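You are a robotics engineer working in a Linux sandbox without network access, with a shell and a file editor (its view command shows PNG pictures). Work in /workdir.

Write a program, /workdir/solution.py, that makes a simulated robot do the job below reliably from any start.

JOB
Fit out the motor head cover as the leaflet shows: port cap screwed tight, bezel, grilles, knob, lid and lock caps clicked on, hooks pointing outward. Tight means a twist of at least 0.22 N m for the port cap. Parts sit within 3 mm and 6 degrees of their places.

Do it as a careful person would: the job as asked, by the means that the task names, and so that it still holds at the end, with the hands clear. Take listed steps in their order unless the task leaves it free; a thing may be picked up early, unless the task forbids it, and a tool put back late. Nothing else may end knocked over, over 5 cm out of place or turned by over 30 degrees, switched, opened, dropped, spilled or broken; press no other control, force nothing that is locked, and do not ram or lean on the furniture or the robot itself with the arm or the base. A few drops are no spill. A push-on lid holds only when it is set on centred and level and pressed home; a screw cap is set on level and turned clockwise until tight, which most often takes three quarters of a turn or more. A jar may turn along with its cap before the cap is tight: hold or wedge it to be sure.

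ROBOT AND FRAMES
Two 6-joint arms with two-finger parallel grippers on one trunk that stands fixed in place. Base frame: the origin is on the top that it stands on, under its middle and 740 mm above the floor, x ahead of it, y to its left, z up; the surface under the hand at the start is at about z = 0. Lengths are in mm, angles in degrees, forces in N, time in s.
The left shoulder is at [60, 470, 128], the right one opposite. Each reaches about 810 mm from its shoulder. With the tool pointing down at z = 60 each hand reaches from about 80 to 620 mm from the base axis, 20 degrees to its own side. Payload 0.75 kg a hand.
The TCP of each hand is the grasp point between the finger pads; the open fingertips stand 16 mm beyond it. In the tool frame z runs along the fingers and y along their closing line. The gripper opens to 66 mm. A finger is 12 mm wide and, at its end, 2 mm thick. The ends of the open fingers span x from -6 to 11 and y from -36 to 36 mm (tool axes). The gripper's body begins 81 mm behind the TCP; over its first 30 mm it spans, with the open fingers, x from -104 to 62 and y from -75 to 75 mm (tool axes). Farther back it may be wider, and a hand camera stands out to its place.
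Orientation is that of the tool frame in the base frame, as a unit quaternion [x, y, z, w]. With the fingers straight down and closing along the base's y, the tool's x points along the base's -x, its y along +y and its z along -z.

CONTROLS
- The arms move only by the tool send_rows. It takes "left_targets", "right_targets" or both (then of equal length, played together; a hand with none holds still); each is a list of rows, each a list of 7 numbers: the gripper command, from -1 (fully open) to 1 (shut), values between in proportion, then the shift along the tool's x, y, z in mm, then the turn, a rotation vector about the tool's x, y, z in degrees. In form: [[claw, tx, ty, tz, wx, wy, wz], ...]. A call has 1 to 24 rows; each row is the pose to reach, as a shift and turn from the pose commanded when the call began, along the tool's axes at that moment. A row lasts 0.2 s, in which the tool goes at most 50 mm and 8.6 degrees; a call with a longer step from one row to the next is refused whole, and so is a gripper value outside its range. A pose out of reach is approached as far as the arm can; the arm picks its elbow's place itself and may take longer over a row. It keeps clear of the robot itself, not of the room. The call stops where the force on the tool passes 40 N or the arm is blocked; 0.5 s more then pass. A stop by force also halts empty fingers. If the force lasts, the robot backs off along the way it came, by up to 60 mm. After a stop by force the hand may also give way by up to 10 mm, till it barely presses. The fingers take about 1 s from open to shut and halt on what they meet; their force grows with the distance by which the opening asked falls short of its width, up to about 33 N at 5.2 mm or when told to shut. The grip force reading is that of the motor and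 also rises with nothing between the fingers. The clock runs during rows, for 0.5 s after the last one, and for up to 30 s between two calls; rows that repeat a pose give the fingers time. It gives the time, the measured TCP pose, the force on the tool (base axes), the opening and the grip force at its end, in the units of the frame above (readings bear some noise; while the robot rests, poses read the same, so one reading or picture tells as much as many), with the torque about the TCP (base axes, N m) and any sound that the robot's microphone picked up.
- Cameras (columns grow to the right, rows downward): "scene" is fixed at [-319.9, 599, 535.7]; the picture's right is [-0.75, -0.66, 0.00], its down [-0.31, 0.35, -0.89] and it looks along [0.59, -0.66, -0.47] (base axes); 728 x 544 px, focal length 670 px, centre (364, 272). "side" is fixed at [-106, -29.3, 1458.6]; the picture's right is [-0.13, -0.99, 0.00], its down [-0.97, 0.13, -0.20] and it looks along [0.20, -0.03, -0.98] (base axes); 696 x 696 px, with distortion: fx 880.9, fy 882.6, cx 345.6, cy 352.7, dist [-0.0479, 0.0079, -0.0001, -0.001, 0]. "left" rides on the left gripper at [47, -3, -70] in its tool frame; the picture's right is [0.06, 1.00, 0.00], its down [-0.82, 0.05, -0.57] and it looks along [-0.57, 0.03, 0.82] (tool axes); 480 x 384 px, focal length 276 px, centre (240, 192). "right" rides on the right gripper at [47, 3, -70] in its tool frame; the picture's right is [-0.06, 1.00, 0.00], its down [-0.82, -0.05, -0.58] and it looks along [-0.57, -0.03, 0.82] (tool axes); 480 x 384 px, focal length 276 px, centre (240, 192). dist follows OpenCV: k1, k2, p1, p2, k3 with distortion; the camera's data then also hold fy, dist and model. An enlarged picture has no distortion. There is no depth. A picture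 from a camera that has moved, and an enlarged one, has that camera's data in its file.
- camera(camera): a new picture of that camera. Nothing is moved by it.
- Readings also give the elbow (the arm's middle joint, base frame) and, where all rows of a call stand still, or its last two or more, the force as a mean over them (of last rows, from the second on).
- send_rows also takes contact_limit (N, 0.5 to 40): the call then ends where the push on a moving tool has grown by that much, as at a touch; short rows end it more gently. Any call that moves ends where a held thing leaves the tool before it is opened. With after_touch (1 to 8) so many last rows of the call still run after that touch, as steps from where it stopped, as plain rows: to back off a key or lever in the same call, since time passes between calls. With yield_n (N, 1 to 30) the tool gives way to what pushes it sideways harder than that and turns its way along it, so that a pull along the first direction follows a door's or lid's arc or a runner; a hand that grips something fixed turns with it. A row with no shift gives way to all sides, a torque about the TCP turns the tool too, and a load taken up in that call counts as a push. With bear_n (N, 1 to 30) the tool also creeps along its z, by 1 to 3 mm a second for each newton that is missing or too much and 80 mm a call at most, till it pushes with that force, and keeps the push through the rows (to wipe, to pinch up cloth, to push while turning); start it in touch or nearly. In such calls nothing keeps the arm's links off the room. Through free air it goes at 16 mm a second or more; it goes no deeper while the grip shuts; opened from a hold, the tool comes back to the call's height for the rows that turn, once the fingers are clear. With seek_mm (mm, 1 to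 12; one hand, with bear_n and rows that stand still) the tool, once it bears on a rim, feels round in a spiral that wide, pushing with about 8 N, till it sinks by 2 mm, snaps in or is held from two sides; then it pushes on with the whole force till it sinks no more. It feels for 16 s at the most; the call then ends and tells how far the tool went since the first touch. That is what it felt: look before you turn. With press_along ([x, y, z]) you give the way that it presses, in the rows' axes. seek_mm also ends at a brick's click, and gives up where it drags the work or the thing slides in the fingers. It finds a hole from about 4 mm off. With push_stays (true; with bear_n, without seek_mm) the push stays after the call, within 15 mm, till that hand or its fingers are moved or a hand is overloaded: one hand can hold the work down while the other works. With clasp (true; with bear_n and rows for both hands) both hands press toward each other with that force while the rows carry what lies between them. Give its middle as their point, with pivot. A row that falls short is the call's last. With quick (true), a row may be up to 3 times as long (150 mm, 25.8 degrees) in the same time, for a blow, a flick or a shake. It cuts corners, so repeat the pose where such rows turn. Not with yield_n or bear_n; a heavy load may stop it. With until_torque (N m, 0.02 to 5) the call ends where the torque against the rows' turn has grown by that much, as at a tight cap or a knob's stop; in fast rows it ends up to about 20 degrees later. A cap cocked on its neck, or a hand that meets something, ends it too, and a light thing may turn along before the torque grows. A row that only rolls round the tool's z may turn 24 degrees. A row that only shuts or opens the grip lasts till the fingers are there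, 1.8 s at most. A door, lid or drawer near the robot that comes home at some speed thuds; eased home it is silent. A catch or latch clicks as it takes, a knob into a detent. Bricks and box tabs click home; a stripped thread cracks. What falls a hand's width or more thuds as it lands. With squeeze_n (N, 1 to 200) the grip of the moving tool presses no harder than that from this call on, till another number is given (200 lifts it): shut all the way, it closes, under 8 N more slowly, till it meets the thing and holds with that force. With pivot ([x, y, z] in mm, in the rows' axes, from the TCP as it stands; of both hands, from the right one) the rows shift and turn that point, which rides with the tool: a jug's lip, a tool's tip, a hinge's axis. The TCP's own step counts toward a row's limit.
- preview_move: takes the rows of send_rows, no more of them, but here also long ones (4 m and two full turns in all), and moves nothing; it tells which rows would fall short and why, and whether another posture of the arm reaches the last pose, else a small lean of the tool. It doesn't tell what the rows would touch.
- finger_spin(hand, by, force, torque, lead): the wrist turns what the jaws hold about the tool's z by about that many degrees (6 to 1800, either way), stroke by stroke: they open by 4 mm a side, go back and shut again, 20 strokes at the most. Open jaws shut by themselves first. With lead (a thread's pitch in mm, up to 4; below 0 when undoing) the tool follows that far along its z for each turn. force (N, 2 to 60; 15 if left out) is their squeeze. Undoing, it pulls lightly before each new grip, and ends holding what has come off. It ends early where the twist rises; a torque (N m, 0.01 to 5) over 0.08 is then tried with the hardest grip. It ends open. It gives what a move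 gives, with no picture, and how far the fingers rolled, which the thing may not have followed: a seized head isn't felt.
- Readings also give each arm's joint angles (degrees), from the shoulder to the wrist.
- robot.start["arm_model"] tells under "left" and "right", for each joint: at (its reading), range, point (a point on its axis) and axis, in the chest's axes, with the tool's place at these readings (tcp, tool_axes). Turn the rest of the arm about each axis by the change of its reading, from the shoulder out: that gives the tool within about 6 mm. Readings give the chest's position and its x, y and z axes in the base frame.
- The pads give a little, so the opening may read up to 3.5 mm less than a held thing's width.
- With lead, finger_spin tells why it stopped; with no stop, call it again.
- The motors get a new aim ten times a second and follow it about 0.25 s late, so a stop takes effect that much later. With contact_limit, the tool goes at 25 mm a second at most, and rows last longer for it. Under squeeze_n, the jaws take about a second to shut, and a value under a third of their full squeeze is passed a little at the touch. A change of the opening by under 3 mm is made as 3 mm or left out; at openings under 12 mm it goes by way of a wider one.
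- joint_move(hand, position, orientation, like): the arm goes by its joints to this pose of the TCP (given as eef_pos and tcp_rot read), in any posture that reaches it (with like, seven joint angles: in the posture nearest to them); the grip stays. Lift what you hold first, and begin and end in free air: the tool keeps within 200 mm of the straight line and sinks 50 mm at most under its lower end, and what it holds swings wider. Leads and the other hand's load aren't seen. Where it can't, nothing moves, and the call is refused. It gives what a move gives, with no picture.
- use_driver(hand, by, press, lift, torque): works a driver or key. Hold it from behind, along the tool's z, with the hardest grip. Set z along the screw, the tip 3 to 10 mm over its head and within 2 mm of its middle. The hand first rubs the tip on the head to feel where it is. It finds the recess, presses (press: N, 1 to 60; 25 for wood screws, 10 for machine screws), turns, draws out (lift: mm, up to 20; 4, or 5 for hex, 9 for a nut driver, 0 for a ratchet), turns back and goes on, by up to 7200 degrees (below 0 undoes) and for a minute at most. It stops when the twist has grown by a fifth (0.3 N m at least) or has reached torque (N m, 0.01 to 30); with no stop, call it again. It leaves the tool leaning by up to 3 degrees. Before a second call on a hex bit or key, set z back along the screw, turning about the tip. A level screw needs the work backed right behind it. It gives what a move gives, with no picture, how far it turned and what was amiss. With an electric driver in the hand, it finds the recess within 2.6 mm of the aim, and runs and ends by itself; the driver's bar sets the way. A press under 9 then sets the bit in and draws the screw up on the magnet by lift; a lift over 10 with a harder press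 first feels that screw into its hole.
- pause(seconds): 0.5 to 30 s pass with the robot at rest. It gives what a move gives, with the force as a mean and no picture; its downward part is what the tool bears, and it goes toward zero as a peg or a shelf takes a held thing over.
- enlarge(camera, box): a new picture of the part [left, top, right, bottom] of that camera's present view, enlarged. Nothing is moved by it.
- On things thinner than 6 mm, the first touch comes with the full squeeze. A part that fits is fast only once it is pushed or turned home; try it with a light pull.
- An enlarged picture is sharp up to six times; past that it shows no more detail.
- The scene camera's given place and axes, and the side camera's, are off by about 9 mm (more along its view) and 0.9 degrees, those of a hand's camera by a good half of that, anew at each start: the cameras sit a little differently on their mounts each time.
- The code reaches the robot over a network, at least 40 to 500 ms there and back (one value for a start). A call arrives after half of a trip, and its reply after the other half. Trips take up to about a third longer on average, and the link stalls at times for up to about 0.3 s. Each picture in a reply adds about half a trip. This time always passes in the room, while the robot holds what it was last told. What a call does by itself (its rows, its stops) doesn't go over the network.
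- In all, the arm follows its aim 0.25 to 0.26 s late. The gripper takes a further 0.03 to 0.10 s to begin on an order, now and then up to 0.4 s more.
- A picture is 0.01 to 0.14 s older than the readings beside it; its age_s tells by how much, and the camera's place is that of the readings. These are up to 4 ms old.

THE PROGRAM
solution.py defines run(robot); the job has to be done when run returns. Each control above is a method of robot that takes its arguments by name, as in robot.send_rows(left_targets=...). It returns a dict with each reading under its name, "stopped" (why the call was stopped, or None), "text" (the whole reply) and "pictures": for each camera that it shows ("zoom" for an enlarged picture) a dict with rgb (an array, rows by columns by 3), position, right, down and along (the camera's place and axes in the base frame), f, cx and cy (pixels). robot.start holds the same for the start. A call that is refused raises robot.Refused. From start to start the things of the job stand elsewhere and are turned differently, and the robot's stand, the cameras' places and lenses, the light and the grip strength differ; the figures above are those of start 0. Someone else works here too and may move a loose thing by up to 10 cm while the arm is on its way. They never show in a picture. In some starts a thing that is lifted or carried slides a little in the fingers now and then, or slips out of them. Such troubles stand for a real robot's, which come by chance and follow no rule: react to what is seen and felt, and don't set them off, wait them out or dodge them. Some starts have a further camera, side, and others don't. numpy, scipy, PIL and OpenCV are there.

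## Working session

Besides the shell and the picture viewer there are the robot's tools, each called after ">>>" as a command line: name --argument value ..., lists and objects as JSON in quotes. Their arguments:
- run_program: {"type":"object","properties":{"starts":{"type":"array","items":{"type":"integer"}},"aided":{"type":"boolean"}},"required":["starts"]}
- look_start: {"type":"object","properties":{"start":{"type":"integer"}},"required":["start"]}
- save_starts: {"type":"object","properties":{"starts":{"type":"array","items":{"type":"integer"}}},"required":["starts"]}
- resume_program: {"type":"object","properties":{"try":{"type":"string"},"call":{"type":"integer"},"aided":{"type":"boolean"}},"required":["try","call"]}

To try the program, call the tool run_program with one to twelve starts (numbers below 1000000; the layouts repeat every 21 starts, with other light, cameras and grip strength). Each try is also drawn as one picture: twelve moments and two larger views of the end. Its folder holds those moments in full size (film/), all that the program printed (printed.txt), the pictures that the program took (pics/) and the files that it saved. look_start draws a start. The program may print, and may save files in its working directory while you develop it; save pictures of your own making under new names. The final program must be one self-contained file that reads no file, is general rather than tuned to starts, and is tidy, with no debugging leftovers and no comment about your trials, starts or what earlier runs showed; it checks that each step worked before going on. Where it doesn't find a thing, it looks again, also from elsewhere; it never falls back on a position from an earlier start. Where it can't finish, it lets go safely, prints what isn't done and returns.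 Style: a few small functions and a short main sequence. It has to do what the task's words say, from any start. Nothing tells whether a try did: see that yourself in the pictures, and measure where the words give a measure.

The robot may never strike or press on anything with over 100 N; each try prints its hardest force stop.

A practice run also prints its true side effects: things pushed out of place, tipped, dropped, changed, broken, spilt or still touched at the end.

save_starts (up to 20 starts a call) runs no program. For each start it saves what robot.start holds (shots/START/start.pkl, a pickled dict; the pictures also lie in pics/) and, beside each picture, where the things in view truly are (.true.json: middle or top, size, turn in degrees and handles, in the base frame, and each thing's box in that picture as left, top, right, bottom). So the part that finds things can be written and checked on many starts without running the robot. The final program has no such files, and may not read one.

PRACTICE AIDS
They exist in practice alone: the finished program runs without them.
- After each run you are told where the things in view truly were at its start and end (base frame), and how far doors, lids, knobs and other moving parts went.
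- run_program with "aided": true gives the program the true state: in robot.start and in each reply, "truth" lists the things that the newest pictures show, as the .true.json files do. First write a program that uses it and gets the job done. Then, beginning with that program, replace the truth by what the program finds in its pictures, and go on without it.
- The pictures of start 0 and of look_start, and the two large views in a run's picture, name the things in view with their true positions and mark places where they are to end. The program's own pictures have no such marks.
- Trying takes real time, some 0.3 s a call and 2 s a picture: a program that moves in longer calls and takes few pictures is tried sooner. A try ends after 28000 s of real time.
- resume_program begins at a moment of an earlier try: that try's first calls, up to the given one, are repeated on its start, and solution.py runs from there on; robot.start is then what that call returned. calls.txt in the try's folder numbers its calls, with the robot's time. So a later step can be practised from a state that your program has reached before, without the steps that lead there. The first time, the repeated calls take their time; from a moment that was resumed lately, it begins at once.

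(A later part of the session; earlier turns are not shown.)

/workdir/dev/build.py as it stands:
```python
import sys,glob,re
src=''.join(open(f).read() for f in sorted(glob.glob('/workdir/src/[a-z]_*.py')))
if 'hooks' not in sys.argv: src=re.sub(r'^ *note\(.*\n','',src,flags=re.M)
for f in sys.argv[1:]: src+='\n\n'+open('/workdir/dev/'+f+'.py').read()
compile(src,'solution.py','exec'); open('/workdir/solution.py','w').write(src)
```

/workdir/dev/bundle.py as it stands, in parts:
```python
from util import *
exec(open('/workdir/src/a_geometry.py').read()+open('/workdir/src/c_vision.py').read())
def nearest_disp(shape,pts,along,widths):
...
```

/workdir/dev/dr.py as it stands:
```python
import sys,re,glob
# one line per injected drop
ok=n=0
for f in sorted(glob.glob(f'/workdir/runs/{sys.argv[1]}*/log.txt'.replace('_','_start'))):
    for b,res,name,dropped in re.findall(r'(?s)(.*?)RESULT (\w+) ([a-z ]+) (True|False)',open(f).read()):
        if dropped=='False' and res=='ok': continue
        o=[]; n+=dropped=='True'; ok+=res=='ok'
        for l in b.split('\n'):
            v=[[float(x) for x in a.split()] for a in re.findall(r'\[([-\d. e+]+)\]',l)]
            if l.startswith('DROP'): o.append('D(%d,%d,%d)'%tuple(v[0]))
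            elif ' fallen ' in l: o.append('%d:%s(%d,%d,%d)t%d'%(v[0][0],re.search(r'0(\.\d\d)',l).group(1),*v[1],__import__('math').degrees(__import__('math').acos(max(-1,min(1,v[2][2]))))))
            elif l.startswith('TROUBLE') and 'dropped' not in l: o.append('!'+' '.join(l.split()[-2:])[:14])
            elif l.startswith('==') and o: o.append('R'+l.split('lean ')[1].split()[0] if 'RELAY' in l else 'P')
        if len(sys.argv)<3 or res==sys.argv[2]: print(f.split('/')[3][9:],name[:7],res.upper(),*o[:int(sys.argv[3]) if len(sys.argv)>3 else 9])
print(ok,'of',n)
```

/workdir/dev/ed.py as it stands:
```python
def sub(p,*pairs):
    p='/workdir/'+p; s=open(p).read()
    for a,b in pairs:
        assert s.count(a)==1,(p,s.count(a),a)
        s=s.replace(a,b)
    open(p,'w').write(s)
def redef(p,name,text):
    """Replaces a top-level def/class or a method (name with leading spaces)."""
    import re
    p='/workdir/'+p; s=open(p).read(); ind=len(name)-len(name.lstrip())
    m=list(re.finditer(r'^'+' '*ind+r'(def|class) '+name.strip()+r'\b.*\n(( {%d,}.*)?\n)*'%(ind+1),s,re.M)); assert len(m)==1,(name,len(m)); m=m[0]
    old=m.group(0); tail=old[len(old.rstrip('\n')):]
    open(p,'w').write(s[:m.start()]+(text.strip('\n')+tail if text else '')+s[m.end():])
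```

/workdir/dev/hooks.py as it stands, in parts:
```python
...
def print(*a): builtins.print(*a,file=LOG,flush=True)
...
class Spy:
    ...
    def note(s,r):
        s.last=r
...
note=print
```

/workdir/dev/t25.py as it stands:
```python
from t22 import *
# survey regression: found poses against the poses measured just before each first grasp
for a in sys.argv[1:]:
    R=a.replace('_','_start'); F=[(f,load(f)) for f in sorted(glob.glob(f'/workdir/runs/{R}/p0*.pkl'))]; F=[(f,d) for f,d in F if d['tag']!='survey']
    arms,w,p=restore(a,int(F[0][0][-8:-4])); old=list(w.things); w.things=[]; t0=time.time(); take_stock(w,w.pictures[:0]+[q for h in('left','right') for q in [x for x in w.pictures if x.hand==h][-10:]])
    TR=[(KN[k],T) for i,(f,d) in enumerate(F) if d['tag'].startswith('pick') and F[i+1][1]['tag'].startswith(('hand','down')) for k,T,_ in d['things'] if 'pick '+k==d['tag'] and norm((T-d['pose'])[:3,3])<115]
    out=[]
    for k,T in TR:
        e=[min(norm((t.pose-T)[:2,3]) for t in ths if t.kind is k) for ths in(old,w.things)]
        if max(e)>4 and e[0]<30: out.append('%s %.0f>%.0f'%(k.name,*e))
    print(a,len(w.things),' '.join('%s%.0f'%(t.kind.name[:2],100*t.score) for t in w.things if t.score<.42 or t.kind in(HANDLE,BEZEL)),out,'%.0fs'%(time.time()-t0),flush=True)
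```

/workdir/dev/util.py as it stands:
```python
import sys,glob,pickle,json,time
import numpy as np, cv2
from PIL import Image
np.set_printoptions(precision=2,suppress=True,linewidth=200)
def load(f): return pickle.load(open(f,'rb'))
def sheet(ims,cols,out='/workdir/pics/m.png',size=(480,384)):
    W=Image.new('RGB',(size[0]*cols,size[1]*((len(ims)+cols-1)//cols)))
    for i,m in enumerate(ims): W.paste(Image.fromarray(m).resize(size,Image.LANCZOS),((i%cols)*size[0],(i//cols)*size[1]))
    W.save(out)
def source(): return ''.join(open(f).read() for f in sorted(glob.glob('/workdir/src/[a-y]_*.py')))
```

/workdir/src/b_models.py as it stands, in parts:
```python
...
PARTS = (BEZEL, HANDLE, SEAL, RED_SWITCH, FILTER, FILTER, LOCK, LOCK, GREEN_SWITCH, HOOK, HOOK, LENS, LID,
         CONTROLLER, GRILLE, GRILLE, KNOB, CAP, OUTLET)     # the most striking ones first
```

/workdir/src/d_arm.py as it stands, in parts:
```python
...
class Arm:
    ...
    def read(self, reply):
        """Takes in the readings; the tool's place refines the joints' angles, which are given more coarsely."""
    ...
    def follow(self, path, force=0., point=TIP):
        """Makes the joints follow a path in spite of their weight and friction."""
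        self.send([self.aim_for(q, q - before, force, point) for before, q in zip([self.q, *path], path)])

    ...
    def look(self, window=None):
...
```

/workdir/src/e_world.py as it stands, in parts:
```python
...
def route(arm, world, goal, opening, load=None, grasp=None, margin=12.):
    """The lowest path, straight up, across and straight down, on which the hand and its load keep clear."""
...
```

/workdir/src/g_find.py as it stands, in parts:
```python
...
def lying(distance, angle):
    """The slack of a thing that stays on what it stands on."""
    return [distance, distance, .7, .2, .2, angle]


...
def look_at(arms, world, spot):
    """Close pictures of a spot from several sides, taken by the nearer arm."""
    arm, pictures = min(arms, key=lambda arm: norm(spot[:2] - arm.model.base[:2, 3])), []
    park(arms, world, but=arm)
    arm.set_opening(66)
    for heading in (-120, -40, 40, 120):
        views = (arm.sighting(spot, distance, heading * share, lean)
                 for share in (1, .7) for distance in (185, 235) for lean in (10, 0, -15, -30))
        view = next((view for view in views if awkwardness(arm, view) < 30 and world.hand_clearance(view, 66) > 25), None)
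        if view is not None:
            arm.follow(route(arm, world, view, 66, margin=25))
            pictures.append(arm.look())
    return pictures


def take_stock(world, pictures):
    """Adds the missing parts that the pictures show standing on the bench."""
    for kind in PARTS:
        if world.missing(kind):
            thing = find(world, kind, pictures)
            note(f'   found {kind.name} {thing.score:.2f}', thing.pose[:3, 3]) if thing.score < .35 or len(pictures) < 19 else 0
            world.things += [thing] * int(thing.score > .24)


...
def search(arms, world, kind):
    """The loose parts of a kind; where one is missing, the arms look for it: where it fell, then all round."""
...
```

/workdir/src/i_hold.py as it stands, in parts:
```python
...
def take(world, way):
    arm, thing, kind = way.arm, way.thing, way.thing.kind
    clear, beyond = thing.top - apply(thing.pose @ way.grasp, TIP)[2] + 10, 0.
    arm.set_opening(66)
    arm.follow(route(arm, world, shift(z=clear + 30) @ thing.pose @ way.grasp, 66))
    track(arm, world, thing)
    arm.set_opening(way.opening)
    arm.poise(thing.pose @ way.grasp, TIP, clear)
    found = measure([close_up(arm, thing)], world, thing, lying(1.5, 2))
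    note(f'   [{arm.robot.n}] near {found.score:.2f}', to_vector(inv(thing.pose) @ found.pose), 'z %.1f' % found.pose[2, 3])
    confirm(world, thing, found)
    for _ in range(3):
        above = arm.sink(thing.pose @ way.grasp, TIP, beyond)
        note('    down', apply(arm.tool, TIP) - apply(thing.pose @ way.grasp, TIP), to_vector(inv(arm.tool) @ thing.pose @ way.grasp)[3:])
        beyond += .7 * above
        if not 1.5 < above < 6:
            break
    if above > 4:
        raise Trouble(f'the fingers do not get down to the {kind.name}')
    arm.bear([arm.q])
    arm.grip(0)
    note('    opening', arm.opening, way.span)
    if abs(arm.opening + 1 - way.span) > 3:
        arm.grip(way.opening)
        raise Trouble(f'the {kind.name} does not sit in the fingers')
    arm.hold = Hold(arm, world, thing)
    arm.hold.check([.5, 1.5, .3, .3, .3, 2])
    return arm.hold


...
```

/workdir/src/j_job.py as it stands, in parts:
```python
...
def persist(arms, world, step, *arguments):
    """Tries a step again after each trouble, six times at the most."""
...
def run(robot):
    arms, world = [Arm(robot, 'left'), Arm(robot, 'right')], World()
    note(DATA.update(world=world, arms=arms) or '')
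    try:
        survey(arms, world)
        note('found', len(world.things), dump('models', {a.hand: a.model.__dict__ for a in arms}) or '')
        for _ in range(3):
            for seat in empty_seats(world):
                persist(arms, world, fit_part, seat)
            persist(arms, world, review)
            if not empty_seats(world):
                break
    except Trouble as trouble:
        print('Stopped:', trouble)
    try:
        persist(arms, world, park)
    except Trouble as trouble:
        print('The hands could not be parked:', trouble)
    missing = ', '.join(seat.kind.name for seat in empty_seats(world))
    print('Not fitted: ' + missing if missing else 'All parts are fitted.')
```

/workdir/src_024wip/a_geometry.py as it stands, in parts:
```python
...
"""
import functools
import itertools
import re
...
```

View /workdir/pics/m.png

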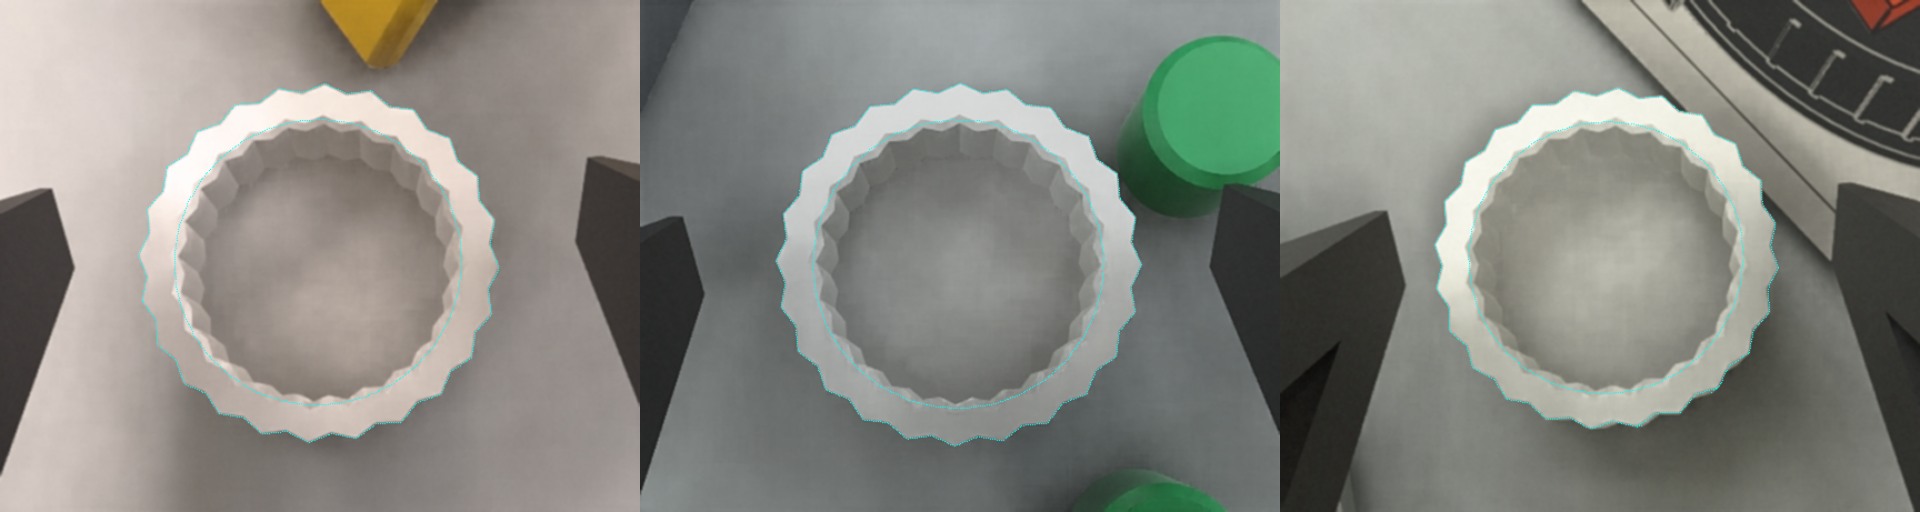

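```bash
cd /workdir/dev && export PYTHONPATH=.:$PYTHONPATH && python3 - <<'EOF'
from ed import *
sub('src/i_hold.py',("world, thing, lying(1.5, 2))","world, thing, lying(1.5, 5 if kind.round else 2))"))
EOF
python3 - <<'EOF'
from lib import *
import re
for f in sorted(glob.glob('/workdir/runs/025_start*/log.txt')):
    R=f.split('/')[3]; N=sorted(int(x[-8:-4]) for x in glob.glob(f'/workdir/runs/{R}/p[0-9]*.pkl')); last=-99
    for n,t in re.findall(r'\[(\d+)\] SHORT (.*)',open(f).read()):
        n=int(n)
        if n-last>60:
            m=max(x for x in N if x<n); d=load(f'/workdir/runs/{R}/p{m:04d}.pkl'); print(R[9:],n,m,d['tag'],d['hand'],d['q'].round(),t[:150])
        last=n
EOF
```

```text
0 762 761 down handle left [ -33.    0.  148. -148.   23.  157.] ["left hand out of reach, approached as far as the arm can: row 6 (row 6: the arm can't take that pose from this posture; short by 18.0 mm and 5.0 deg
0 846 845 seat hook right [ 64.  28.  69.   5.  66. -29.] ["right hand out of reach, approached as far as the arm can: row 21 (row 21: the arm can't take that pose from this posture; short by 23.0 mm and 5.0 
10 1108 1101 down handle left [ -22.    0.  148. -148.   22.  160.] ['left hand out of reach, approached as far as the arm can: row 19 (row 19: joint 4 at its end (1 is at the shoulder); short by 7.0 mm and 3.0 degrees
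10 1197 1195 review right [ 48.   3. 102.  -3.  47.   2.] ['left hand out of reach, approached as far as the arm can: row 1 (row 1: joint 4, 5 at its end (1 is at the shoulder); short by 5.0 mm and 2.0 degree
2 363 362 fallen left [ -87.   -1.  115.  -14.   62. -106.] ["left hand out of reach, approached as far as the arm can: row 19 (row 19: the arm would meet the robot's body; short by 1.0 mm and 5.0 degrees)"]
2 640 639 fallen left [-163.  -21.  139.    1.   63.  -45.] ["left hand out of reach, approached as far as the arm can: row 5 (row 5: the arm would meet the robot's body; short by 5.0 mm and 8.0 degrees)"]
2 857 856 down handle left [  -2.    1.  148. -146.   24.  160.] ["left hand out of reach, approached as far as the arm can: row 5 (row 5: the arm can't take that pose from this posture; short by 5.0 mm and 2.0 degr
4 501 499 pick red switch left [-48.  24.  86. -22.  84. -44.] ["left hand out of reach, approached as far as the arm can: row 4 (row 4: the arm can't take that pose from this posture; short by 20.0 mm and 0.0 deg
4 604 603 search right [ 49.  29.  43.   4. 102.  19.] ["right hand out of reach, approached as far as the arm can: row 18 (row 18: the arm would meet the robot's body; short by 31.0 mm and 1.0 degrees)"]
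4 856 854 pick lid left [-70.  33.  79.  36.  72.  75.] ["left hand out of reach, approached as far as the arm can: row 2 (row 2: the arm can't take that pose from this posture; short by 22.0 mm and 1.0 deg
4 970 962 down lid left [-78.   1. 150.  -3. -23.   1.] ['left hand out of reach, approached as far as the arm can: row 14 (row 14: joint 5, 6 at its end (1 is at the shoulder); short by 11.0 mm and 3.0 deg
4 1049 1048 seat handle left [-55.  28.  63.  -6.  84.  36.] ['left hand out of reach, approached as far as the arm can: row 13 (row 13: joint 4, 5, 6 at its end (1 is at the shoulder); short by 10.0 mm and 2.0 
4 1159 1157 search right [ 49.  29.  44.   4. 101.  19.] ['left hand out of reach, approached as far as the arm can: row 5 (row 5: joint 4, 5, 6 at its end (1 is at the shoulder); short by 35.0 mm and 5.0 de
4 1238 1236 review right [51. 17. 83.  5. 54.  4.] ['left hand out of reach, approached as far as the arm can: row 4 (row 4: joint 4, 6 at its end (1 is at the shoulder); short by 12.0 mm and 2.0 degre
6 261 259 pick filter right [ 55.  11. 131.  -4.  75.  -4.] ["right hand out of reach, approached as far as the arm can: row 2 (row 2: the arm can't take that pose from this posture; short by 18.0 mm and 1.0 de
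7 557 555 pick outlet left [-83.  18. 118.   7.  85.   5.] ["left hand out of reach, approached as far as the arm can: row 6 (row 6: the arm can't take that pose from this posture; short by 22.0 mm and 2.0 deg
8 514 513 pick controller left [-14.  53.  53.  -0. 113.  -0.] ['left hand out of reach, approached as far as the arm can: row 6 (row 6: joint 5 at its end (1 is at the shoulder); short by 18.0 mm and 1.0 degrees)
```

```bash
cd /workdir/dev && export PYTHONPATH=.:$PYTHONPATH && python3 - <<'EOF'
from ed import *
sub('src/g_find.py',("""    take_stock(world, pictures)
    for kind in PARTS:
        search(arms, world, kind)
""","""    take_stock(world, pictures)
"""),
("""        if view is not None:
            arm.follow(route(arm, world, view, 66, margin=25))
            pictures.append(arm.look())
""","""        if view is not None:
            with contextlib.suppress(Trouble):
                arm.follow(route(arm, world, view, 66, margin=25))
            pictures.append(arm.look())
"""))
sub('src/a_geometry.py',("import functools\n","import contextlib\nimport functools\n"))
sub('src/j_job.py',("        note('found', len","        for kind in PARTS:\n            persist(arms, world, search, kind)\n        note('found', len"))
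EOF
(timeout 560 python3 t25.py 023_42 023_43 023_45 023_48 023_49 023_50 > /tmp/a.txt 2>&1 &  timeout 560 python3 t25.py 023_51 023_52 023_53 023_54 023_57 023_59 > /tmp/b.txt 2>&1; wait); cat /tmp/a.txt /tmp/b.txt | cut -c1-200
```

```text
023_42 19 be50 ha40 re38 gr34 ou35 [] 20s
023_43 19 be67 ha44 re37 gr39 ou37 [] 21s
023_45 19 be64 ha49 re39 gr39 ou35 [] 23s
023_48 19 be58 ha42 re35 gr35 ho41 ho36 ou33 ['grille 0>11', 'grille 11>1'] 22s
023_49 19 be61 ha44 re37 gr38 ho42 ou39 ['grille 0>12', 'grille 11>1'] 24s
023_50 19 be42 ha42 re33 gr31 ou31 ['grille 0>11', 'grille 5>0', 'grille 12>1'] 23s
023_51 19 be59 ha43 re38 gr38 ho41 ou41 ['grille 12>2'] 20s
023_52 19 be58 ha45 re40 gr37 ho40 ho38 ou36 ['filter 0>9', 'filter 10>1'] 21s
023_53 19 be58 ha45 re36 gr35 ho42 ho39 ou29 [] 23s
023_54 19 be58 ha48 re37 gr38 ho39 ho38 po40 ou32 ['grille 0>11', 'grille 11>0'] 23s
023_57 19 be66 ha49 re38 gr41 ou39 [] 23s
023_59 19 be70 ha48 gr42 ou40 [] 22s
```

```bash
cd /workdir && rm -rf src_026 && cp -r src src_026 && python3 dev/build.py hooks full drops && cat dev/full.py | head -30
```

```text
_run=run
def tagged(name,tag):
    f=globals()[name]
    def g(*a,**k):
        DATA['tag']=tag(*a); return f(*a,**k)
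    globals()[name]=g
tagged('survey',lambda *a:'survey'); tagged('review',lambda *a:'review'); tagged('search',lambda *a:'search'); tagged('take',lambda w,way:'pick '+way.thing.kind.name)
for n,t in(('insert','hand '),('set_down','down ')): tagged(n,lambda h,*a,t=t:t+h.thing.kind.name)
tagged('inspect',lambda a,w,t,g:'seat '+t.kind.name)
def run(robot):
    DATA['limit']=7200
    try: _run(Spy(robot))
    except Exception: print('CRASH',traceback.format_exc()[-900:]); raise
    print('real',int(time.time()-T0),'cpu',int(time.process_time()))
```

>>> run_program --starts '[11,12,13,14,15,16,17,18,19,20]' --aided true

```text
start 11: the program ran to its end; ended at 1950 s after 1002 calls; force stops 0; side effects: none; picture: runs/026_start11/film.png
truly, at the start (base frame, mm): red rocker switch middle [119.0, 95.0, 14.0], turned -89.0 degrees; green rocker switch middle [194.0, 86.0, 14.0], turned -106.0 degrees; pilot lens middle [229.0, 142.0, 12.0], turned -100.0 degrees; speed controller middle [149.0, 251.0, 16.0], turned -74.0 degrees; tool outlet middle [72.0, 227.0, 15.0], turned -129.0 degrees; port seal middle [219.0, -517.0, 5.0], turned -57.0 degrees; cover handle middle [392.0, 168.0, 30.0], turned -85.0 degrees; exhaust filter middle [78.0, -223.0, 10.0], turned -118.0 degrees; cord hook middle [401.0, -299.0, 21.0], turned 98.0 degrees; exhaust filter middle [158.0, -372.0, 10.0], turned -73.0 degrees; cord hook middle [341.0, -442.0, 21.0], turned -56.0 degrees; switch bezel middle [328.0, 219.0, 11.0], turned -88.0 degrees; speed knob middle [338.0, 82.0, 8.0], turned -114.0 degrees; outlet lid middle [241.0, 257.0, 7.0], turned -63.0 degrees; port cap middle [311.0, -509.0, 11.0], turned -125.0 degrees; exhaust grille middle [265.0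, -319.0, 12.0], turned -76.0 degrees
truly, at the end (base frame, mm): red rocker switch middle [218.0, -37.0, 70.0], turned -90.0 degrees; green rocker switch middle [217.0, -65.0, 70.0], turned -90.0 degrees; pilot lens middle [218.0, -89.0, 68.0], turned -138.0 degrees; speed controller middle [217.0, -117.0, 72.0], turned -90.0 degrees; tool outlet middle [218.0, -155.0, 71.0], turned -90.0 degrees; port seal middle [390.0, -101.0, 60.0], turned 64.0 degrees; cover handle middle [290.0, -100.0, 86.0], turned -90.0 degrees; exhaust filter middle [342.0, -39.0, 66.0], turned -90.0 degrees; cord hook middle [290.0, 26.0, 77.0], turned 90.0 degrees; exhaust filter middle [341.0, -163.0, 66.0], turned -90.0 degrees; cord hook middle [289.0, -226.0, 77.0], turned -90.0 degrees; switch bezel middle [218.0, -100.0, 67.0], turned -90.0 degrees; speed knob middle [217.0, -117.0, 86.0], turned -135.0 degrees; outlet lid middle [218.0, -155.0, 84.0], turned -126.0 degrees; port cap middle [390.0, -101.0, 76.0], turned 40.0 degrees; exhaust grille middle [342.0, -38.0, 68.0], turned -90.0 degrees

start 12: the program ran to its end; ended at 1757 s after 896 calls; force stops 0; side effects: none; picture: runs/026_start12/film.png
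truly, at the start (base frame, mm): red rocker switch middle [110.0, 193.0, 14.0], turned -113.0 degrees; green rocker switch middle [159.0, 235.0, 14.0], turned -65.0 degrees; pilot lens middle [234.0, 216.0, 12.0], turned -55.0 degrees; speed controller middle [160.0, 325.0, 16.0], turned -94.0 degrees; tool outlet middle [70.0, 272.0, 15.0], turned -77.0 degrees; port seal middle [273.0, -452.0, 5.0], turned -111.0 degrees; cover handle middle [440.0, 284.0, 30.0], turned -95.0 degrees; exhaust filter middle [59.0, -138.0, 10.0], turned -100.0 degrees; cord hook middle [389.0, -267.0, 21.0], turned 68.0 degrees; exhaust filter middle [57.0, -237.0, 10.0], turned -59.0 degrees; cord hook middle [535.0, -232.0, 21.0], turned -121.0 degrees; switch bezel middle [355.0, 289.0, 11.0], turned -73.0 degrees; speed knob middle [168.0, 183.0, 8.0], turned -68.0 degrees; outlet lid middle [217.0, 390.0, 7.0], turned -113.0 degrees; port cap middle [360.0, -390.0, 11.0], turned -104.0 degrees; exhaust grille middle [274.0, -223.0, 12.0], turned -93.0 degrees
truly, at the end (base frame, mm): red rocker switch middle [219.0, 62.0, 70.0], turned -91.0 degrees; green rocker switch middle [218.0, 34.0, 70.0], turned -91.0 degrees; pilot lens middle [218.0, 10.0, 68.0], turned 130.0 degrees; speed controller middle [217.0, -18.0, 72.0], turned -91.0 degrees; tool outlet middle [-11.0, 120.0, 15.0], turned 88.0 degrees; port seal middle [389.0, -5.0, 60.0], turned -88.0 degrees; cover handle middle [440.0, 284.0, 30.0], turned -95.0 degrees; exhaust filter middle [342.0, 59.0, 66.0], turned -91.0 degrees; cord hook middle [400.0, -249.0, 8.0], turned 67.0 degrees; exhaust filter middle [340.0, -66.0, 66.0], turned 89.0 degrees; cord hook middle [535.0, -232.0, 21.0], turned -121.0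 degrees; switch bezel middle [355.0, 289.0, 11.0], turned -73.0 degrees; speed knob middle [168.0, 183.0, 8.0], turned -68.0 degrees; outlet lid middle [217.0, 390.0, 7.0], turned -113.0 degrees; port cap middle [389.0, -5.0, 76.0], turned -68.0 degrees; exhaust grille middle [342.0, 58.0, 68.0], turned -91.0 degrees

start 13: the program ran to its end; ended at 2186 s after 1084 calls; force stops 0; side effects: none; picture: runs/026_start13/film.png
truly, at the start (base frame, mm): red rocker switch middle [301.0, 126.0, 14.0], turned -75.0 degrees; green rocker switch middle [107.0, 135.0, 14.0], turned -115.0 degrees; pilot lens middle [341.0, 126.0, 12.0], turned -117.0 degrees; speed controller middle [175.0, 300.0, 16.0], turned -77.0 degrees; tool outlet middle [111.0, 275.0, 15.0], turned -120.0 degrees; port seal middle [205.0, -428.0, 5.0], turned -65.0 degrees; cover handle middle [442.0, 230.0, 30.0], turned -88.0 degrees; exhaust filter middle [232.0, -244.0, 10.0], turned -92.0 degrees; cord hook middle [462.0, -270.0, 21.0], turned 63.0 degrees; exhaust filter middle [134.0, -283.0, 10.0], turned -100.0 degrees; cord hook middle [528.0, -325.0, 21.0], turned -107.0 degrees; switch bezel middle [361.0, 257.0, 11.0], turned -90.0 degrees; speed knob middle [385.0, 135.0, 8.0], turned -124.0 degrees; outlet lid middle [215.0, 191.0, 7.0], turned -50.0 degrees; port cap middle [388.0, -402.0, 11.0], turned -72.0 degrees; exhaust grille middle [315.0, -293.0, 12.0], turned -77.0 degrees
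truly, at the end (base frame, mm): red rocker switch middle [268.0, 13.0, 70.0], turned -91.0 degrees; green rocker switch middle [268.0, -15.0, 70.0], turned -91.0 degrees; pilot lens middle [268.0, -39.0, 68.0], turned -147.0 degrees; speed controller middle [267.0, -67.0, 72.0], turned -90.0 degrees; tool outlet middle [267.0, -105.0, 71.0], turned -90.0 degrees; port seal middle [440.0, -51.0, 60.0], turned -105.0 degrees; cover handle middle [340.0, -51.0, 86.0], turned -90.0 degrees; exhaust filter middle [391.0, -113.0, 66.0], turned -90.0 degrees; cord hook middle [340.0, 76.0, 77.0], turned 90.0 degrees; exhaust filter middle [392.0, 11.0, 66.0], turned -90.0 degrees; cord hook middle [410.0, -409.0, 11.0], turned 154.0 degrees; switch bezel middle [268.0, -50.0, 67.0], turned -91.0 degrees; speed knob middle [267.0, -67.0, 86.0], turned 180.0 degrees; outlet lid middle [267.0, -105.0, 84.0], turned -67.0 degrees; port cap middle [440.0, -51.0, 76.0], turned -51.0 degrees; exhaust grille middle [391.0, -113.0, 68.0], turned -90.0 degrees

start 14: the program ran to its end; ended at 2858 s after 1440 calls; force stops 0; side effects: none; picture: runs/026_start14/film.png
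truly, at the start (base frame, mm): red rocker switch middle [91.0, 42.0, 14.0], turned -80.0 degrees; green rocker switch middle [143.0, 194.0, 14.0], turned -99.0 degrees; pilot lens middle [179.0, 113.0, 12.0], turned -98.0 degrees; speed controller middle [123.0, 113.0, 16.0], turned -112.0 degrees; tool outlet middle [191.0, 312.0, 15.0], turned -63.0 degrees; port seal middle [258.0, -554.0, 5.0], turned -105.0 degrees; cover handle middle [428.0, 202.0, 30.0], turned -90.0 degrees; exhaust filter middle [136.0, -317.0, 10.0], turned -65.0 degrees; cord hook middle [408.0, -324.0, 21.0], turned 97.0 degrees; exhaust filter middle [190.0, -421.0, 10.0], turned -88.0 degrees; cord hook middle [386.0, -439.0, 21.0], turned -62.0 degrees; switch bezel middle [336.0, 184.0, 11.0], turned -91.0 degrees; speed knob middle [195.0, 178.0, 8.0], turned -65.0 degrees; outlet lid middle [267.0, 230.0, 7.0], turned -83.0 degrees; port cap middle [373.0, -529.0, 11.0], turned -109.0 degrees; exhaust grille middle [261.0, -352.0, 12.0], turned -87.0 degrees
truly, at the end (base frame, mm): red rocker switch middle [218.0, -37.0, 70.0], turned -90.0 degrees; green rocker switch middle [218.0, -65.0, 70.0], turned -89.0 degrees; pilot lens middle [218.0, -89.0, 68.0], turned 145.0 degrees; speed controller middle [219.0, -117.0, 72.0], turned -90.0 degrees; tool outlet middle [219.0, -155.0, 71.0], turned -90.0 degrees; port seal middle [390.0, -100.0, 61.0], turned -30.0 degrees; cover handle middle [392.0, 297.0, 12.0], turned 168.0 degrees; exhaust filter middle [342.0, -38.0, 66.0], turned -90.0 degrees; cord hook middle [303.0, -55.0, 73.0], turned -61.0 degrees; exhaust filter middle [342.0, -162.0, 66.0], turned -90.0 degrees; cord hook middle [290.0, 27.0, 77.0], turned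 90.0 degrees; switch bezel middle [267.0, -65.0, 74.0], turned -78.0 degrees; speed knob middle [219.0, -117.0, 86.0], turned -60.0 degrees; outlet lid middle [219.0, -155.0, 84.0], turned -120.0 degrees; port cap middle [486.0, -39.0, 11.0], turned 135.0 degrees; exhaust grille middle [342.0, -38.0, 68.0], turned -89.0 degrees

start 15: the program ran to its end; ended at 2475 s after 1179 calls; force stops 0; side effects: none; picture: runs/026_start15/film.png
truly, at the start (base frame, mm): red rocker switch middle [118.0, 41.0, 14.0], turned -97.0 degrees; green rocker switch middle [227.0, 141.0, 14.0], turned -58.0 degrees; pilot lens middle [293.0, 162.0, 12.0], turned -74.0 degrees; speed controller middle [100.0, 226.0, 16.0], turned -96.0 degrees; tool outlet middle [348.0, 406.0, 15.0], turned -95.0 degrees; port seal middle [121.0, -343.0, 5.0], turned -80.0 degrees; cover handle middle [455.0, 291.0, 30.0], turned -99.0 degrees; exhaust filter middle [198.0, -291.0, 10.0], turned -97.0 degrees; cord hook middle [448.0, -296.0, 21.0], turned 100.0 degrees; exhaust filter middle [212.0, -370.0, 10.0], turned -119.0 degrees; cord hook middle [382.0, -390.0, 21.0], turned -74.0 degrees; switch bezel middle [384.0, 287.0, 11.0], turned -93.0 degrees; speed knob middle [325.0, 240.0, 8.0], turned -99.0 degrees; outlet lid middle [213.0, 225.0, 7.0], turned -125.0 degrees; port cap middle [471.0, -458.0, 11.0], turned -73.0 degrees; exhaust grille middle [315.0, -289.0, 12.0], turned -79.0 degrees
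truly, at the end (base frame, mm): red rocker switch middle [267.0, 11.0, 70.0], turned -91.0 degrees; green rocker switch middle [267.0, -16.0, 70.0], turned -91.0 degrees; pilot lens middle [267.0, -41.0, 68.0], turned -116.0 degrees; speed controller middle [266.0, -69.0, 72.0], turned -91.0 degrees; tool outlet middle [267.0, -106.0, 71.0], turned 89.0 degrees; port seal middle [439.0, -53.0, 60.0], turned 131.0 degrees; cover handle middle [339.0, -52.0, 86.0], turned -91.0 degrees; exhaust filter middle [392.0, 9.0, 66.0], turned -91.0 degrees; cord hook middle [340.0, 74.0, 77.0], turned 89.0 degrees; exhaust filter middle [390.0, -115.0, 66.0], turned -91.0 degrees; cord hook middle [458.0, -423.0, 11.0], turned -27.0 degrees; switch bezel middle [267.0, -51.0, 67.0], turned -90.0 degrees; speed knob middle [266.0, -69.0, 86.0], turned 119.0 degrees; outlet lid middle [267.0, -106.0, 84.0], turned -134.0 degrees; port cap middle [439.0, -54.0, 76.0], turned -36.0 degrees; exhaust grille middle [392.0, 9.0, 68.0], turned -91.0 degrees

start 16: the program ran to its end; ended at 2113 s after 1117 calls; force stops 0; side effects: none; picture: runs/026_start16/film.png
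truly, at the start (base frame, mm): red rocker switch middle [239.0, 179.0, 14.0], turned -84.0 degrees; green rocker switch middle [226.0, 229.0, 14.0], turned -104.0 degrees; pilot lens middle [252.0, 127.0, 12.0], turned -79.0 degrees; speed controller middle [136.0, 276.0, 16.0], turned -100.0 degrees; tool outlet middle [160.0, 212.0, 15.0], turned -74.0 degrees; port seal middle [115.0, -346.0, 5.0], turned -76.0 degrees; cover handle middle [446.0, 250.0, 30.0], turned -98.0 degrees; exhaust filter middle [160.0, -261.0, 10.0], turned -104.0 degrees; cord hook middle [447.0, -240.0, 21.0], turned 90.0 degrees; exhaust filter middle [237.0, -304.0, 10.0], turned -121.0 degrees; cord hook middle [437.0, -370.0, 21.0], turned -79.0 degrees; switch bezel middle [371.0, 237.0, 11.0], turned -87.0 degrees; speed knob middle [295.0, 232.0, 8.0], turned -76.0 degrees; outlet lid middle [282.0, 296.0, 7.0], turned -90.0 degrees; port cap middle [388.0, -444.0, 11.0], turned -93.0 degrees; exhaust grille middle [325.0, -285.0, 12.0], turned -88.0 degrees
truly, at the end (base frame, mm): red rocker switch middle [268.0, 11.0, 70.0], turned -91.0 degrees; green rocker switch middle [267.0, -16.0, 70.0], turned -91.0 degrees; pilot lens middle [267.0, -41.0, 68.0], turned -115.0 degrees; speed controller middle [267.0, -68.0, 72.0], turned -91.0 degrees; tool outlet middle [267.0, -106.0, 71.0], turned -90.0 degrees; port seal middle [439.0, -53.0, 60.0], turned -110.0 degrees; cover handle middle [412.0, 301.0, 25.0], turned -9.0 degrees; exhaust filter middle [391.0, 9.0, 66.0], turned -91.0 degrees; cord hook middle [337.0, -179.0, 77.0], turned -91.0 degrees; exhaust filter middle [390.0, -115.0, 66.0], turned -91.0 degrees; cord hook middle [340.0, 74.0, 77.0], turned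 89.0 degrees; switch bezel middle [384.0, 232.0, 11.0], turned -94.0 degrees; speed knob middle [267.0, -68.0, 86.0], turned -61.0 degrees; outlet lid middle [267.0, -106.0, 84.0], turned -124.0 degrees; port cap middle [439.0, -53.0, 76.0], turned -68.0 degrees; exhaust grille middle [391.0, -114.0, 68.0], turned -90.0 degrees

start 17: the program ran to its end; ended at 2629 s after 1234 calls; force stops 0; side effects: none; picture: runs/026_start17/film.png
truly, at the start (base frame, mm): red rocker switch middle [131.0, 204.0, 14.0], turned -86.0 degrees; green rocker switch middle [222.0, 275.0, 14.0], turned -82.0 degrees; pilot lens middle [309.0, 263.0, 12.0], turned -125.0 degrees; speed controller middle [130.0, 304.0, 16.0], turned -105.0 degrees; tool outlet middle [298.0, 501.0, 15.0], turned -77.0 degrees; port seal middle [276.0, -407.0, 5.0], turned -105.0 degrees; cover handle middle [473.0, 400.0, 30.0], turned -87.0 degrees; exhaust filter middle [131.0, -102.0, 10.0], turned -89.0 degrees; cord hook middle [487.0, -181.0, 21.0], turned 95.0 degrees; exhaust filter middle [128.0, -207.0, 10.0], turned -67.0 degrees; cord hook middle [562.0, -212.0, 21.0], turned -71.0 degrees; switch bezel middle [386.0, 375.0, 11.0], turned -83.0 degrees; speed knob middle [399.0, 233.0, 8.0], turned -63.0 degrees; outlet lid middle [265.0, 386.0, 7.0], turned -115.0 degrees; port cap middle [518.0, -282.0, 11.0], turned -114.0 degrees; exhaust grille middle [322.0, -198.0, 12.0], turned -111.0 degrees
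truly, at the end (base frame, mm): red rocker switch middle [268.0, 114.0, 70.0], turned -90.0 degrees; green rocker switch middle [268.0, 86.0, 70.0], turned -90.0 degrees; pilot lens middle [268.0, 62.0, 68.0], turned -81.0 degrees; speed controller middle [268.0, 34.0, 72.0], turned -90.0 degrees; tool outlet middle [258.0, 64.0, 96.0], turned -166.0 degrees; port seal middle [313.0, -258.0, 5.0], turned 3.0 degrees; cover handle middle [340.0, 50.0, 86.0], turned -90.0 degrees; exhaust filter middle [392.0, 112.0, 66.0], turned -90.0 degrees; cord hook middle [340.0, 177.0, 77.0], turned 90.0 degrees; exhaust filter middle [392.0, -12.0, 66.0], turned -90.0 degrees; cord hook middle [339.0, -77.0, 77.0], turned -90.0 degrees; switch bezel middle [268.0, 50.0, 67.0], turned -90.0 degrees; speed knob middle [268.0, 34.0, 86.0], turned -105.0 degrees; outlet lid middle [265.0, 386.0, 7.0], turned -115.0 degrees; port cap middle [440.0, 50.0, 76.0], turned -45.0 degrees; exhaust grille middle [392.0, 112.0, 68.0], turned -90.0 degrees

start 18: the program ran to its end; ended at 3360 s after 1461 calls; force stops 0; side effects: none; picture: runs/026_start18/film.png
truly, at the start (base frame, mm): red rocker switch middle [207.0, 225.0, 14.0], turned -89.0 degrees; green rocker switch middle [111.0, 278.0, 14.0], turned -79.0 degrees; pilot lens middle [315.0, 261.0, 12.0], turned -53.0 degrees; speed controller middle [117.0, 333.0, 16.0], turned -83.0 degrees; tool outlet middle [317.0, 493.0, 15.0], turned -102.0 degrees; port seal middle [136.0, -357.0, 5.0], turned -71.0 degrees; cover handle middle [459.0, 312.0, 30.0], turned -75.0 degrees; exhaust filter middle [156.0, -172.0, 10.0], turned -101.0 degrees; cord hook middle [450.0, -196.0, 21.0], turned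 119.0 degrees; exhaust filter middle [201.0, -264.0, 10.0], turned -109.0 degrees; cord hook middle [517.0, -250.0, 21.0], turned -77.0 degrees; switch bezel middle [376.0, 310.0, 11.0], turned -85.0 degrees; speed knob middle [208.0, 325.0, 8.0], turned -92.0 degrees; outlet lid middle [241.0, 377.0, 7.0], turned -81.0 degrees; port cap middle [326.0, -334.0, 11.0], turned -90.0 degrees; exhaust grille middle [304.0, -153.0, 12.0], turned -78.0 degrees
truly, at the end (base frame, mm): red rocker switch middle [266.0, 115.0, 70.0], turned 91.0 degrees; green rocker switch middle [266.0, 87.0, 70.0], turned -90.0 degrees; pilot lens middle [266.0, 62.0, 68.0], turned -34.0 degrees; speed controller middle [267.0, 35.0, 72.0], turned -89.0 degrees; tool outlet middle [267.0, -3.0, 71.0], turned -89.0 degrees; port seal middle [439.0, 53.0, 60.0], turned 23.0 degrees; cover handle middle [339.0, 52.0, 86.0], turned -89.0 degrees; exhaust filter middle [392.0, -9.0, 66.0], turned -89.0 degrees; cord hook middle [337.0, 179.0, 77.0], turned 91.0 degrees; exhaust filter middle [390.0, 115.0, 66.0], turned -89.0 degrees; cord hook middle [340.0, -75.0, 77.0], turned -89.0 degrees; switch bezel middle [267.0, 51.0, 67.0], turned -89.0 degrees; speed knob middle [142.0, -54.0, 13.0], turned -60.0 degrees; outlet lid middle [267.0, -3.0, 84.0], turned -113.0 degrees; port cap middle [439.0, 53.0, 76.0], turned -5.0 degrees; exhaust grille middle [381.0, -9.0, 77.0], turned -87.0 degrees

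start 19: the program ran to its end; ended at 2099 s after 1026 calls; force stops 0; side effects: none; picture: runs/026_start19/film.png
truly, at the start (base frame, mm): red rocker switch middle [67.0, 80.0, 14.0], turned -74.0 degrees; green rocker switch middle [162.0, 185.0, 14.0], turned -117.0 degrees; pilot lens middle [224.0, 165.0, 12.0], turned -103.0 degrees; speed controller middle [152.0, 300.0, 16.0], turned -88.0 degrees; tool outlet middle [52.0, 256.0, 15.0], turned -95.0 degrees; port seal middle [267.0, -515.0, 5.0], turned -74.0 degrees; cover handle middle [454.0, 278.0, 30.0], turned -61.0 degrees; exhaust filter middle [192.0, -275.0, 10.0], turned -79.0 degrees; cord hook middle [385.0, -265.0, 21.0], turned 85.0 degrees; exhaust filter middle [166.0, -378.0, 10.0], turned -70.0 degrees; cord hook middle [464.0, -325.0, 21.0], turned -115.0 degrees; switch bezel middle [341.0, 265.0, 11.0], turned -80.0 degrees; speed knob middle [140.0, 137.0, 8.0], turned -105.0 degrees; outlet lid middle [248.0, 296.0, 7.0], turned -110.0 degrees; port cap middle [398.0, -484.0, 11.0], turned -60.0 degrees; exhaust grille middle [271.0, -291.0, 12.0], turned -85.0 degrees
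truly, at the end (base frame, mm): red rocker switch middle [217.0, 13.0, 70.0], turned -90.0 degrees; green rocker switch middle [217.0, -15.0, 70.0], turned 90.0 degrees; pilot lens middle [217.0, -39.0, 68.0], turned 93.0 degrees; speed controller middle [217.0, -67.0, 72.0], turned -90.0 degrees; tool outlet middle [217.0, -105.0, 71.0], turned -90.0 degrees; port seal middle [389.0, -51.0, 60.0], turned 62.0 degrees; cover handle middle [289.0, -50.0, 86.0], turned -90.0 degrees; exhaust filter middle [341.0, 12.0, 66.0], turned -90.0 degrees; cord hook middle [289.0, -177.0, 77.0], turned -90.0 degrees; exhaust filter middle [341.0, -113.0, 66.0], turned -90.0 degrees; cord hook middle [289.0, 76.0, 77.0], turned 90.0 degrees; switch bezel middle [217.0, -50.0, 67.0], turned -90.0 degrees; speed knob middle [217.0, -67.0, 86.0], turned -105.0 degrees; outlet lid middle [217.0, -105.0, 84.0], turned -142.0 degrees; port cap middle [389.0, -51.0, 76.0], turned 9.0 degrees; exhaust grille middle [341.0, 11.0, 68.0], turned -90.0 degrees

start 20: the program ran to its end; ended at 2084 s after 1055 calls; force stops 0; side effects: none; picture: runs/026_start20/film.png
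truly, at the start (base frame, mm): red rocker switch middle [206.0, 228.0, 14.0], turned -87.0 degrees; green rocker switch middle [134.0, 324.0, 14.0], turned -104.0 degrees; pilot lens middle [288.0, 269.0, 12.0], turned -93.0 degrees; speed controller middle [104.0, 265.0, 16.0], turned -128.0 degrees; tool outlet middle [317.0, 509.0, 15.0], turned -71.0 degrees; port seal middle [173.0, -353.0, 5.0], turned -63.0 degrees; cover handle middle [473.0, 395.0, 30.0], turned -80.0 degrees; exhaust filter middle [112.0, -48.0, 10.0], turned -109.0 degrees; cord hook middle [560.0, -165.0, 21.0], turned 90.0 degrees; exhaust filter middle [167.0, -197.0, 10.0], turned -125.0 degrees; cord hook middle [497.0, -158.0, 21.0], turned -51.0 degrees; switch bezel middle [383.0, 340.0, 11.0], turned -102.0 degrees; speed knob middle [241.0, 292.0, 8.0], turned -55.0 degrees; outlet lid middle [205.0, 393.0, 7.0], turned -89.0 degrees; port cap middle [393.0, -399.0, 11.0], turned -77.0 degrees; exhaust grille middle [335.0, -158.0, 12.0], turned -107.0 degrees
truly, at the end (base frame, mm): red rocker switch middle [269.0, 114.0, 70.0], turned -89.0 degrees; green rocker switch middle [269.0, 85.0, 70.0], turned -89.0 degrees; pilot lens middle [269.0, 62.0, 68.0], turned 23.0 degrees; speed controller middle [270.0, 34.0, 72.0], turned -89.0 degrees; tool outlet middle [270.0, -4.0, 71.0], turned -89.0 degrees; port seal middle [441.0, 53.0, 60.0], turned 53.0 degrees; cover handle middle [80.0, -88.0, 12.0], turned 66.0 degrees; exhaust filter middle [392.0, 114.0, 66.0], turned -89.0 degrees; cord hook middle [343.0, -75.0, 77.0], turned -89.0 degrees; exhaust filter middle [394.0, -10.0, 66.0], turned -89.0 degrees; cord hook middle [339.0, 178.0, 77.0], turned 91.0 degrees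; switch bezel middle [269.0, 50.0, 67.0], turned -90.0 degrees; speed knob middle [281.0, 146.0, 64.0], turned -57.0 degrees; outlet lid middle [270.0, -4.0, 84.0], turned -34.0 degrees; port cap middle [441.0, 53.0, 76.0], turned 10.0 degrees; exhaust grille middle [392.0, 114.0, 68.0], turned -89.0 degrees
```

```bash
cd /workdir && cp solution_023_clean.py solution.py && cd dev && python3 dr.py 026 fail 14 | cut -c1-260; grep -h "TROUBLE" ../runs/026_start*/log.txt | sed 's/[0-9.]\+/N/g' | cut -c1-110 | sort | uniq -c | sort -rn | head -12
```

```text
12 outlet FAIL D(-160,61,139) 739:.31(-226,173,17)t90 748:.36(-226,173,17)t91 R52 !fell short R52 !fell short R90 R52 P !fell short R15 !fell short R15
12 bezel FAIL !fell short P !fell short P !fell short P !fell short P !fell short P !fell short
12 knob FAIL !fell short P !fell short P !fell short P !fell short P !fell short P !fell short
12 handle FAIL !fell short P !fell short P !fell short P !fell short P !fell short P !fell short
12 hook FAIL !fell short P !fell short R5 !fell short R10 !fell short R0 !has moved R0 !fell short
12 hook FAIL !fell short P !fell short P !fell short P !fell short P !fell short P !fell short
13 hook FAIL D(179,-248,60) 926:.45(233,-278,10)t89 935:.46(233,-277,9)t89 R90 R52 P !it was 977:.44(94,-321,9)t90 R52 P !has moved P !it was 1006:.46(87,-366,9)t90
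14 port ca FAIL D(139,-342,60) 151:.32(102,-285,12)t0 160:.36(102,-285,11)t0 P !go in P !go in P !go in P !go in P !go in
14 bezel FAIL D(-74,0,105) 910:.40(-29,33,74)t18 919:.37(-30,33,74)t18 !be reached
14 handle FAIL D(120,176,127) 1112:.42(132,257,11)t90 1121:.43(132,257,11)t90 R90 R52 P !it was 1164:.46(62,328,11)t90 R52 P !it was 1191:.46(32,294,11)t90 R90 R52
14 hook FAIL !be reached
15 hook FAIL D(29,-194,79) 989:.34(-102,-252,11)t90 998:.44(-102,-252,10)t89 R52 P !it was 1026:.50(38,-204,10)t90 R90 R52 P !it was 1072:.48(17,-206,10)t90 R52 P
16 bezel FAIL D(31,285,88) 718:.61(45,283,11)t0 !be reached
16 handle FAIL D(109,247,108) 805:.40(97,302,22)t67 814:.43(97,301,22)t67 R52 P !it was 841:.19(81,318,41)t165 850:.42(71,351,25)t60 859:.12(68,338,34)t165 910:.20(70,348,26)t8 961:.20(70,348,26)t8 !be found
17 seal FAIL D(-35,-226,102) 115:.00(0,0,4)t0 !be found
17 outlet FAIL D(57,272,137) 661:.17(-34,114,98)t171 670:.14(121,-94,91)t78 719:.27(53,-73,93)t171 R142 !has moved R142 !the fingers R142 !the fingers R142 !the fingers R142 !has moved
18 grille FAIL !be reached
18 knob FAIL D(-71,-15,106) 751:.24(-39,52,102)t90 760:.36(-1,-110,65)t11 769:.31(-1,94,72)t40 P !it was 781:.24(-3,119,80)t97 832:.39(0,-103,67)t43 841:.39(-17,21,72)t88 852:.37(-16,29,68)t91 R52 P !go in P
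18 lock ca FAIL D(-2,-79,102) 1367:.40(0,-77,74)t0 !be reached
20 grille FAIL D(60,-102,98) 376:.31(59,-67,92)t84 385:.33(59,-74,108)t92 R52 !has moved R52 !the fingers R52 !it was 419:.30(48,-58,107)t98 428:.28(48,-70,98)t90 !be reached
20 knob FAIL D(-63,30,101) 686:.33(5,-145,70)t152 695:.33(14,-211,17)t109 704:.38(0,-139,70)t27 P !it was 714:.44(0,-117,64)t89 R52 !the fingers R52 !the fingers R52 !the fingers R90
20 handle FAIL D(97,128,151) 799:.34(154,193,11)t90 808:.35(155,192,11)t89 R95 R52 P !has moved P !has moved P !it was 859:.37(112,395,11)t90 868:.37(111,395,10)t90 R52
79 of 94
     94 TROUBLE dropped
     42 TROUBLE a move fell short
     12 TROUBLE the hook is not where it was
      9 TROUBLE the handle is not where it was
      7 TROUBLE the knob is not where it was
      5 TROUBLE the port cap does not go in
      4 TROUBLE the knob does not sit in the fingers
      4 TROUBLE the knob does not go in
      4 TROUBLE the hook has moved
      3 TROUBLE the seal is not where it was
      3 TROUBLE the outlet does not sit in the fingers
      3 TROUBLE the grille has moved
```

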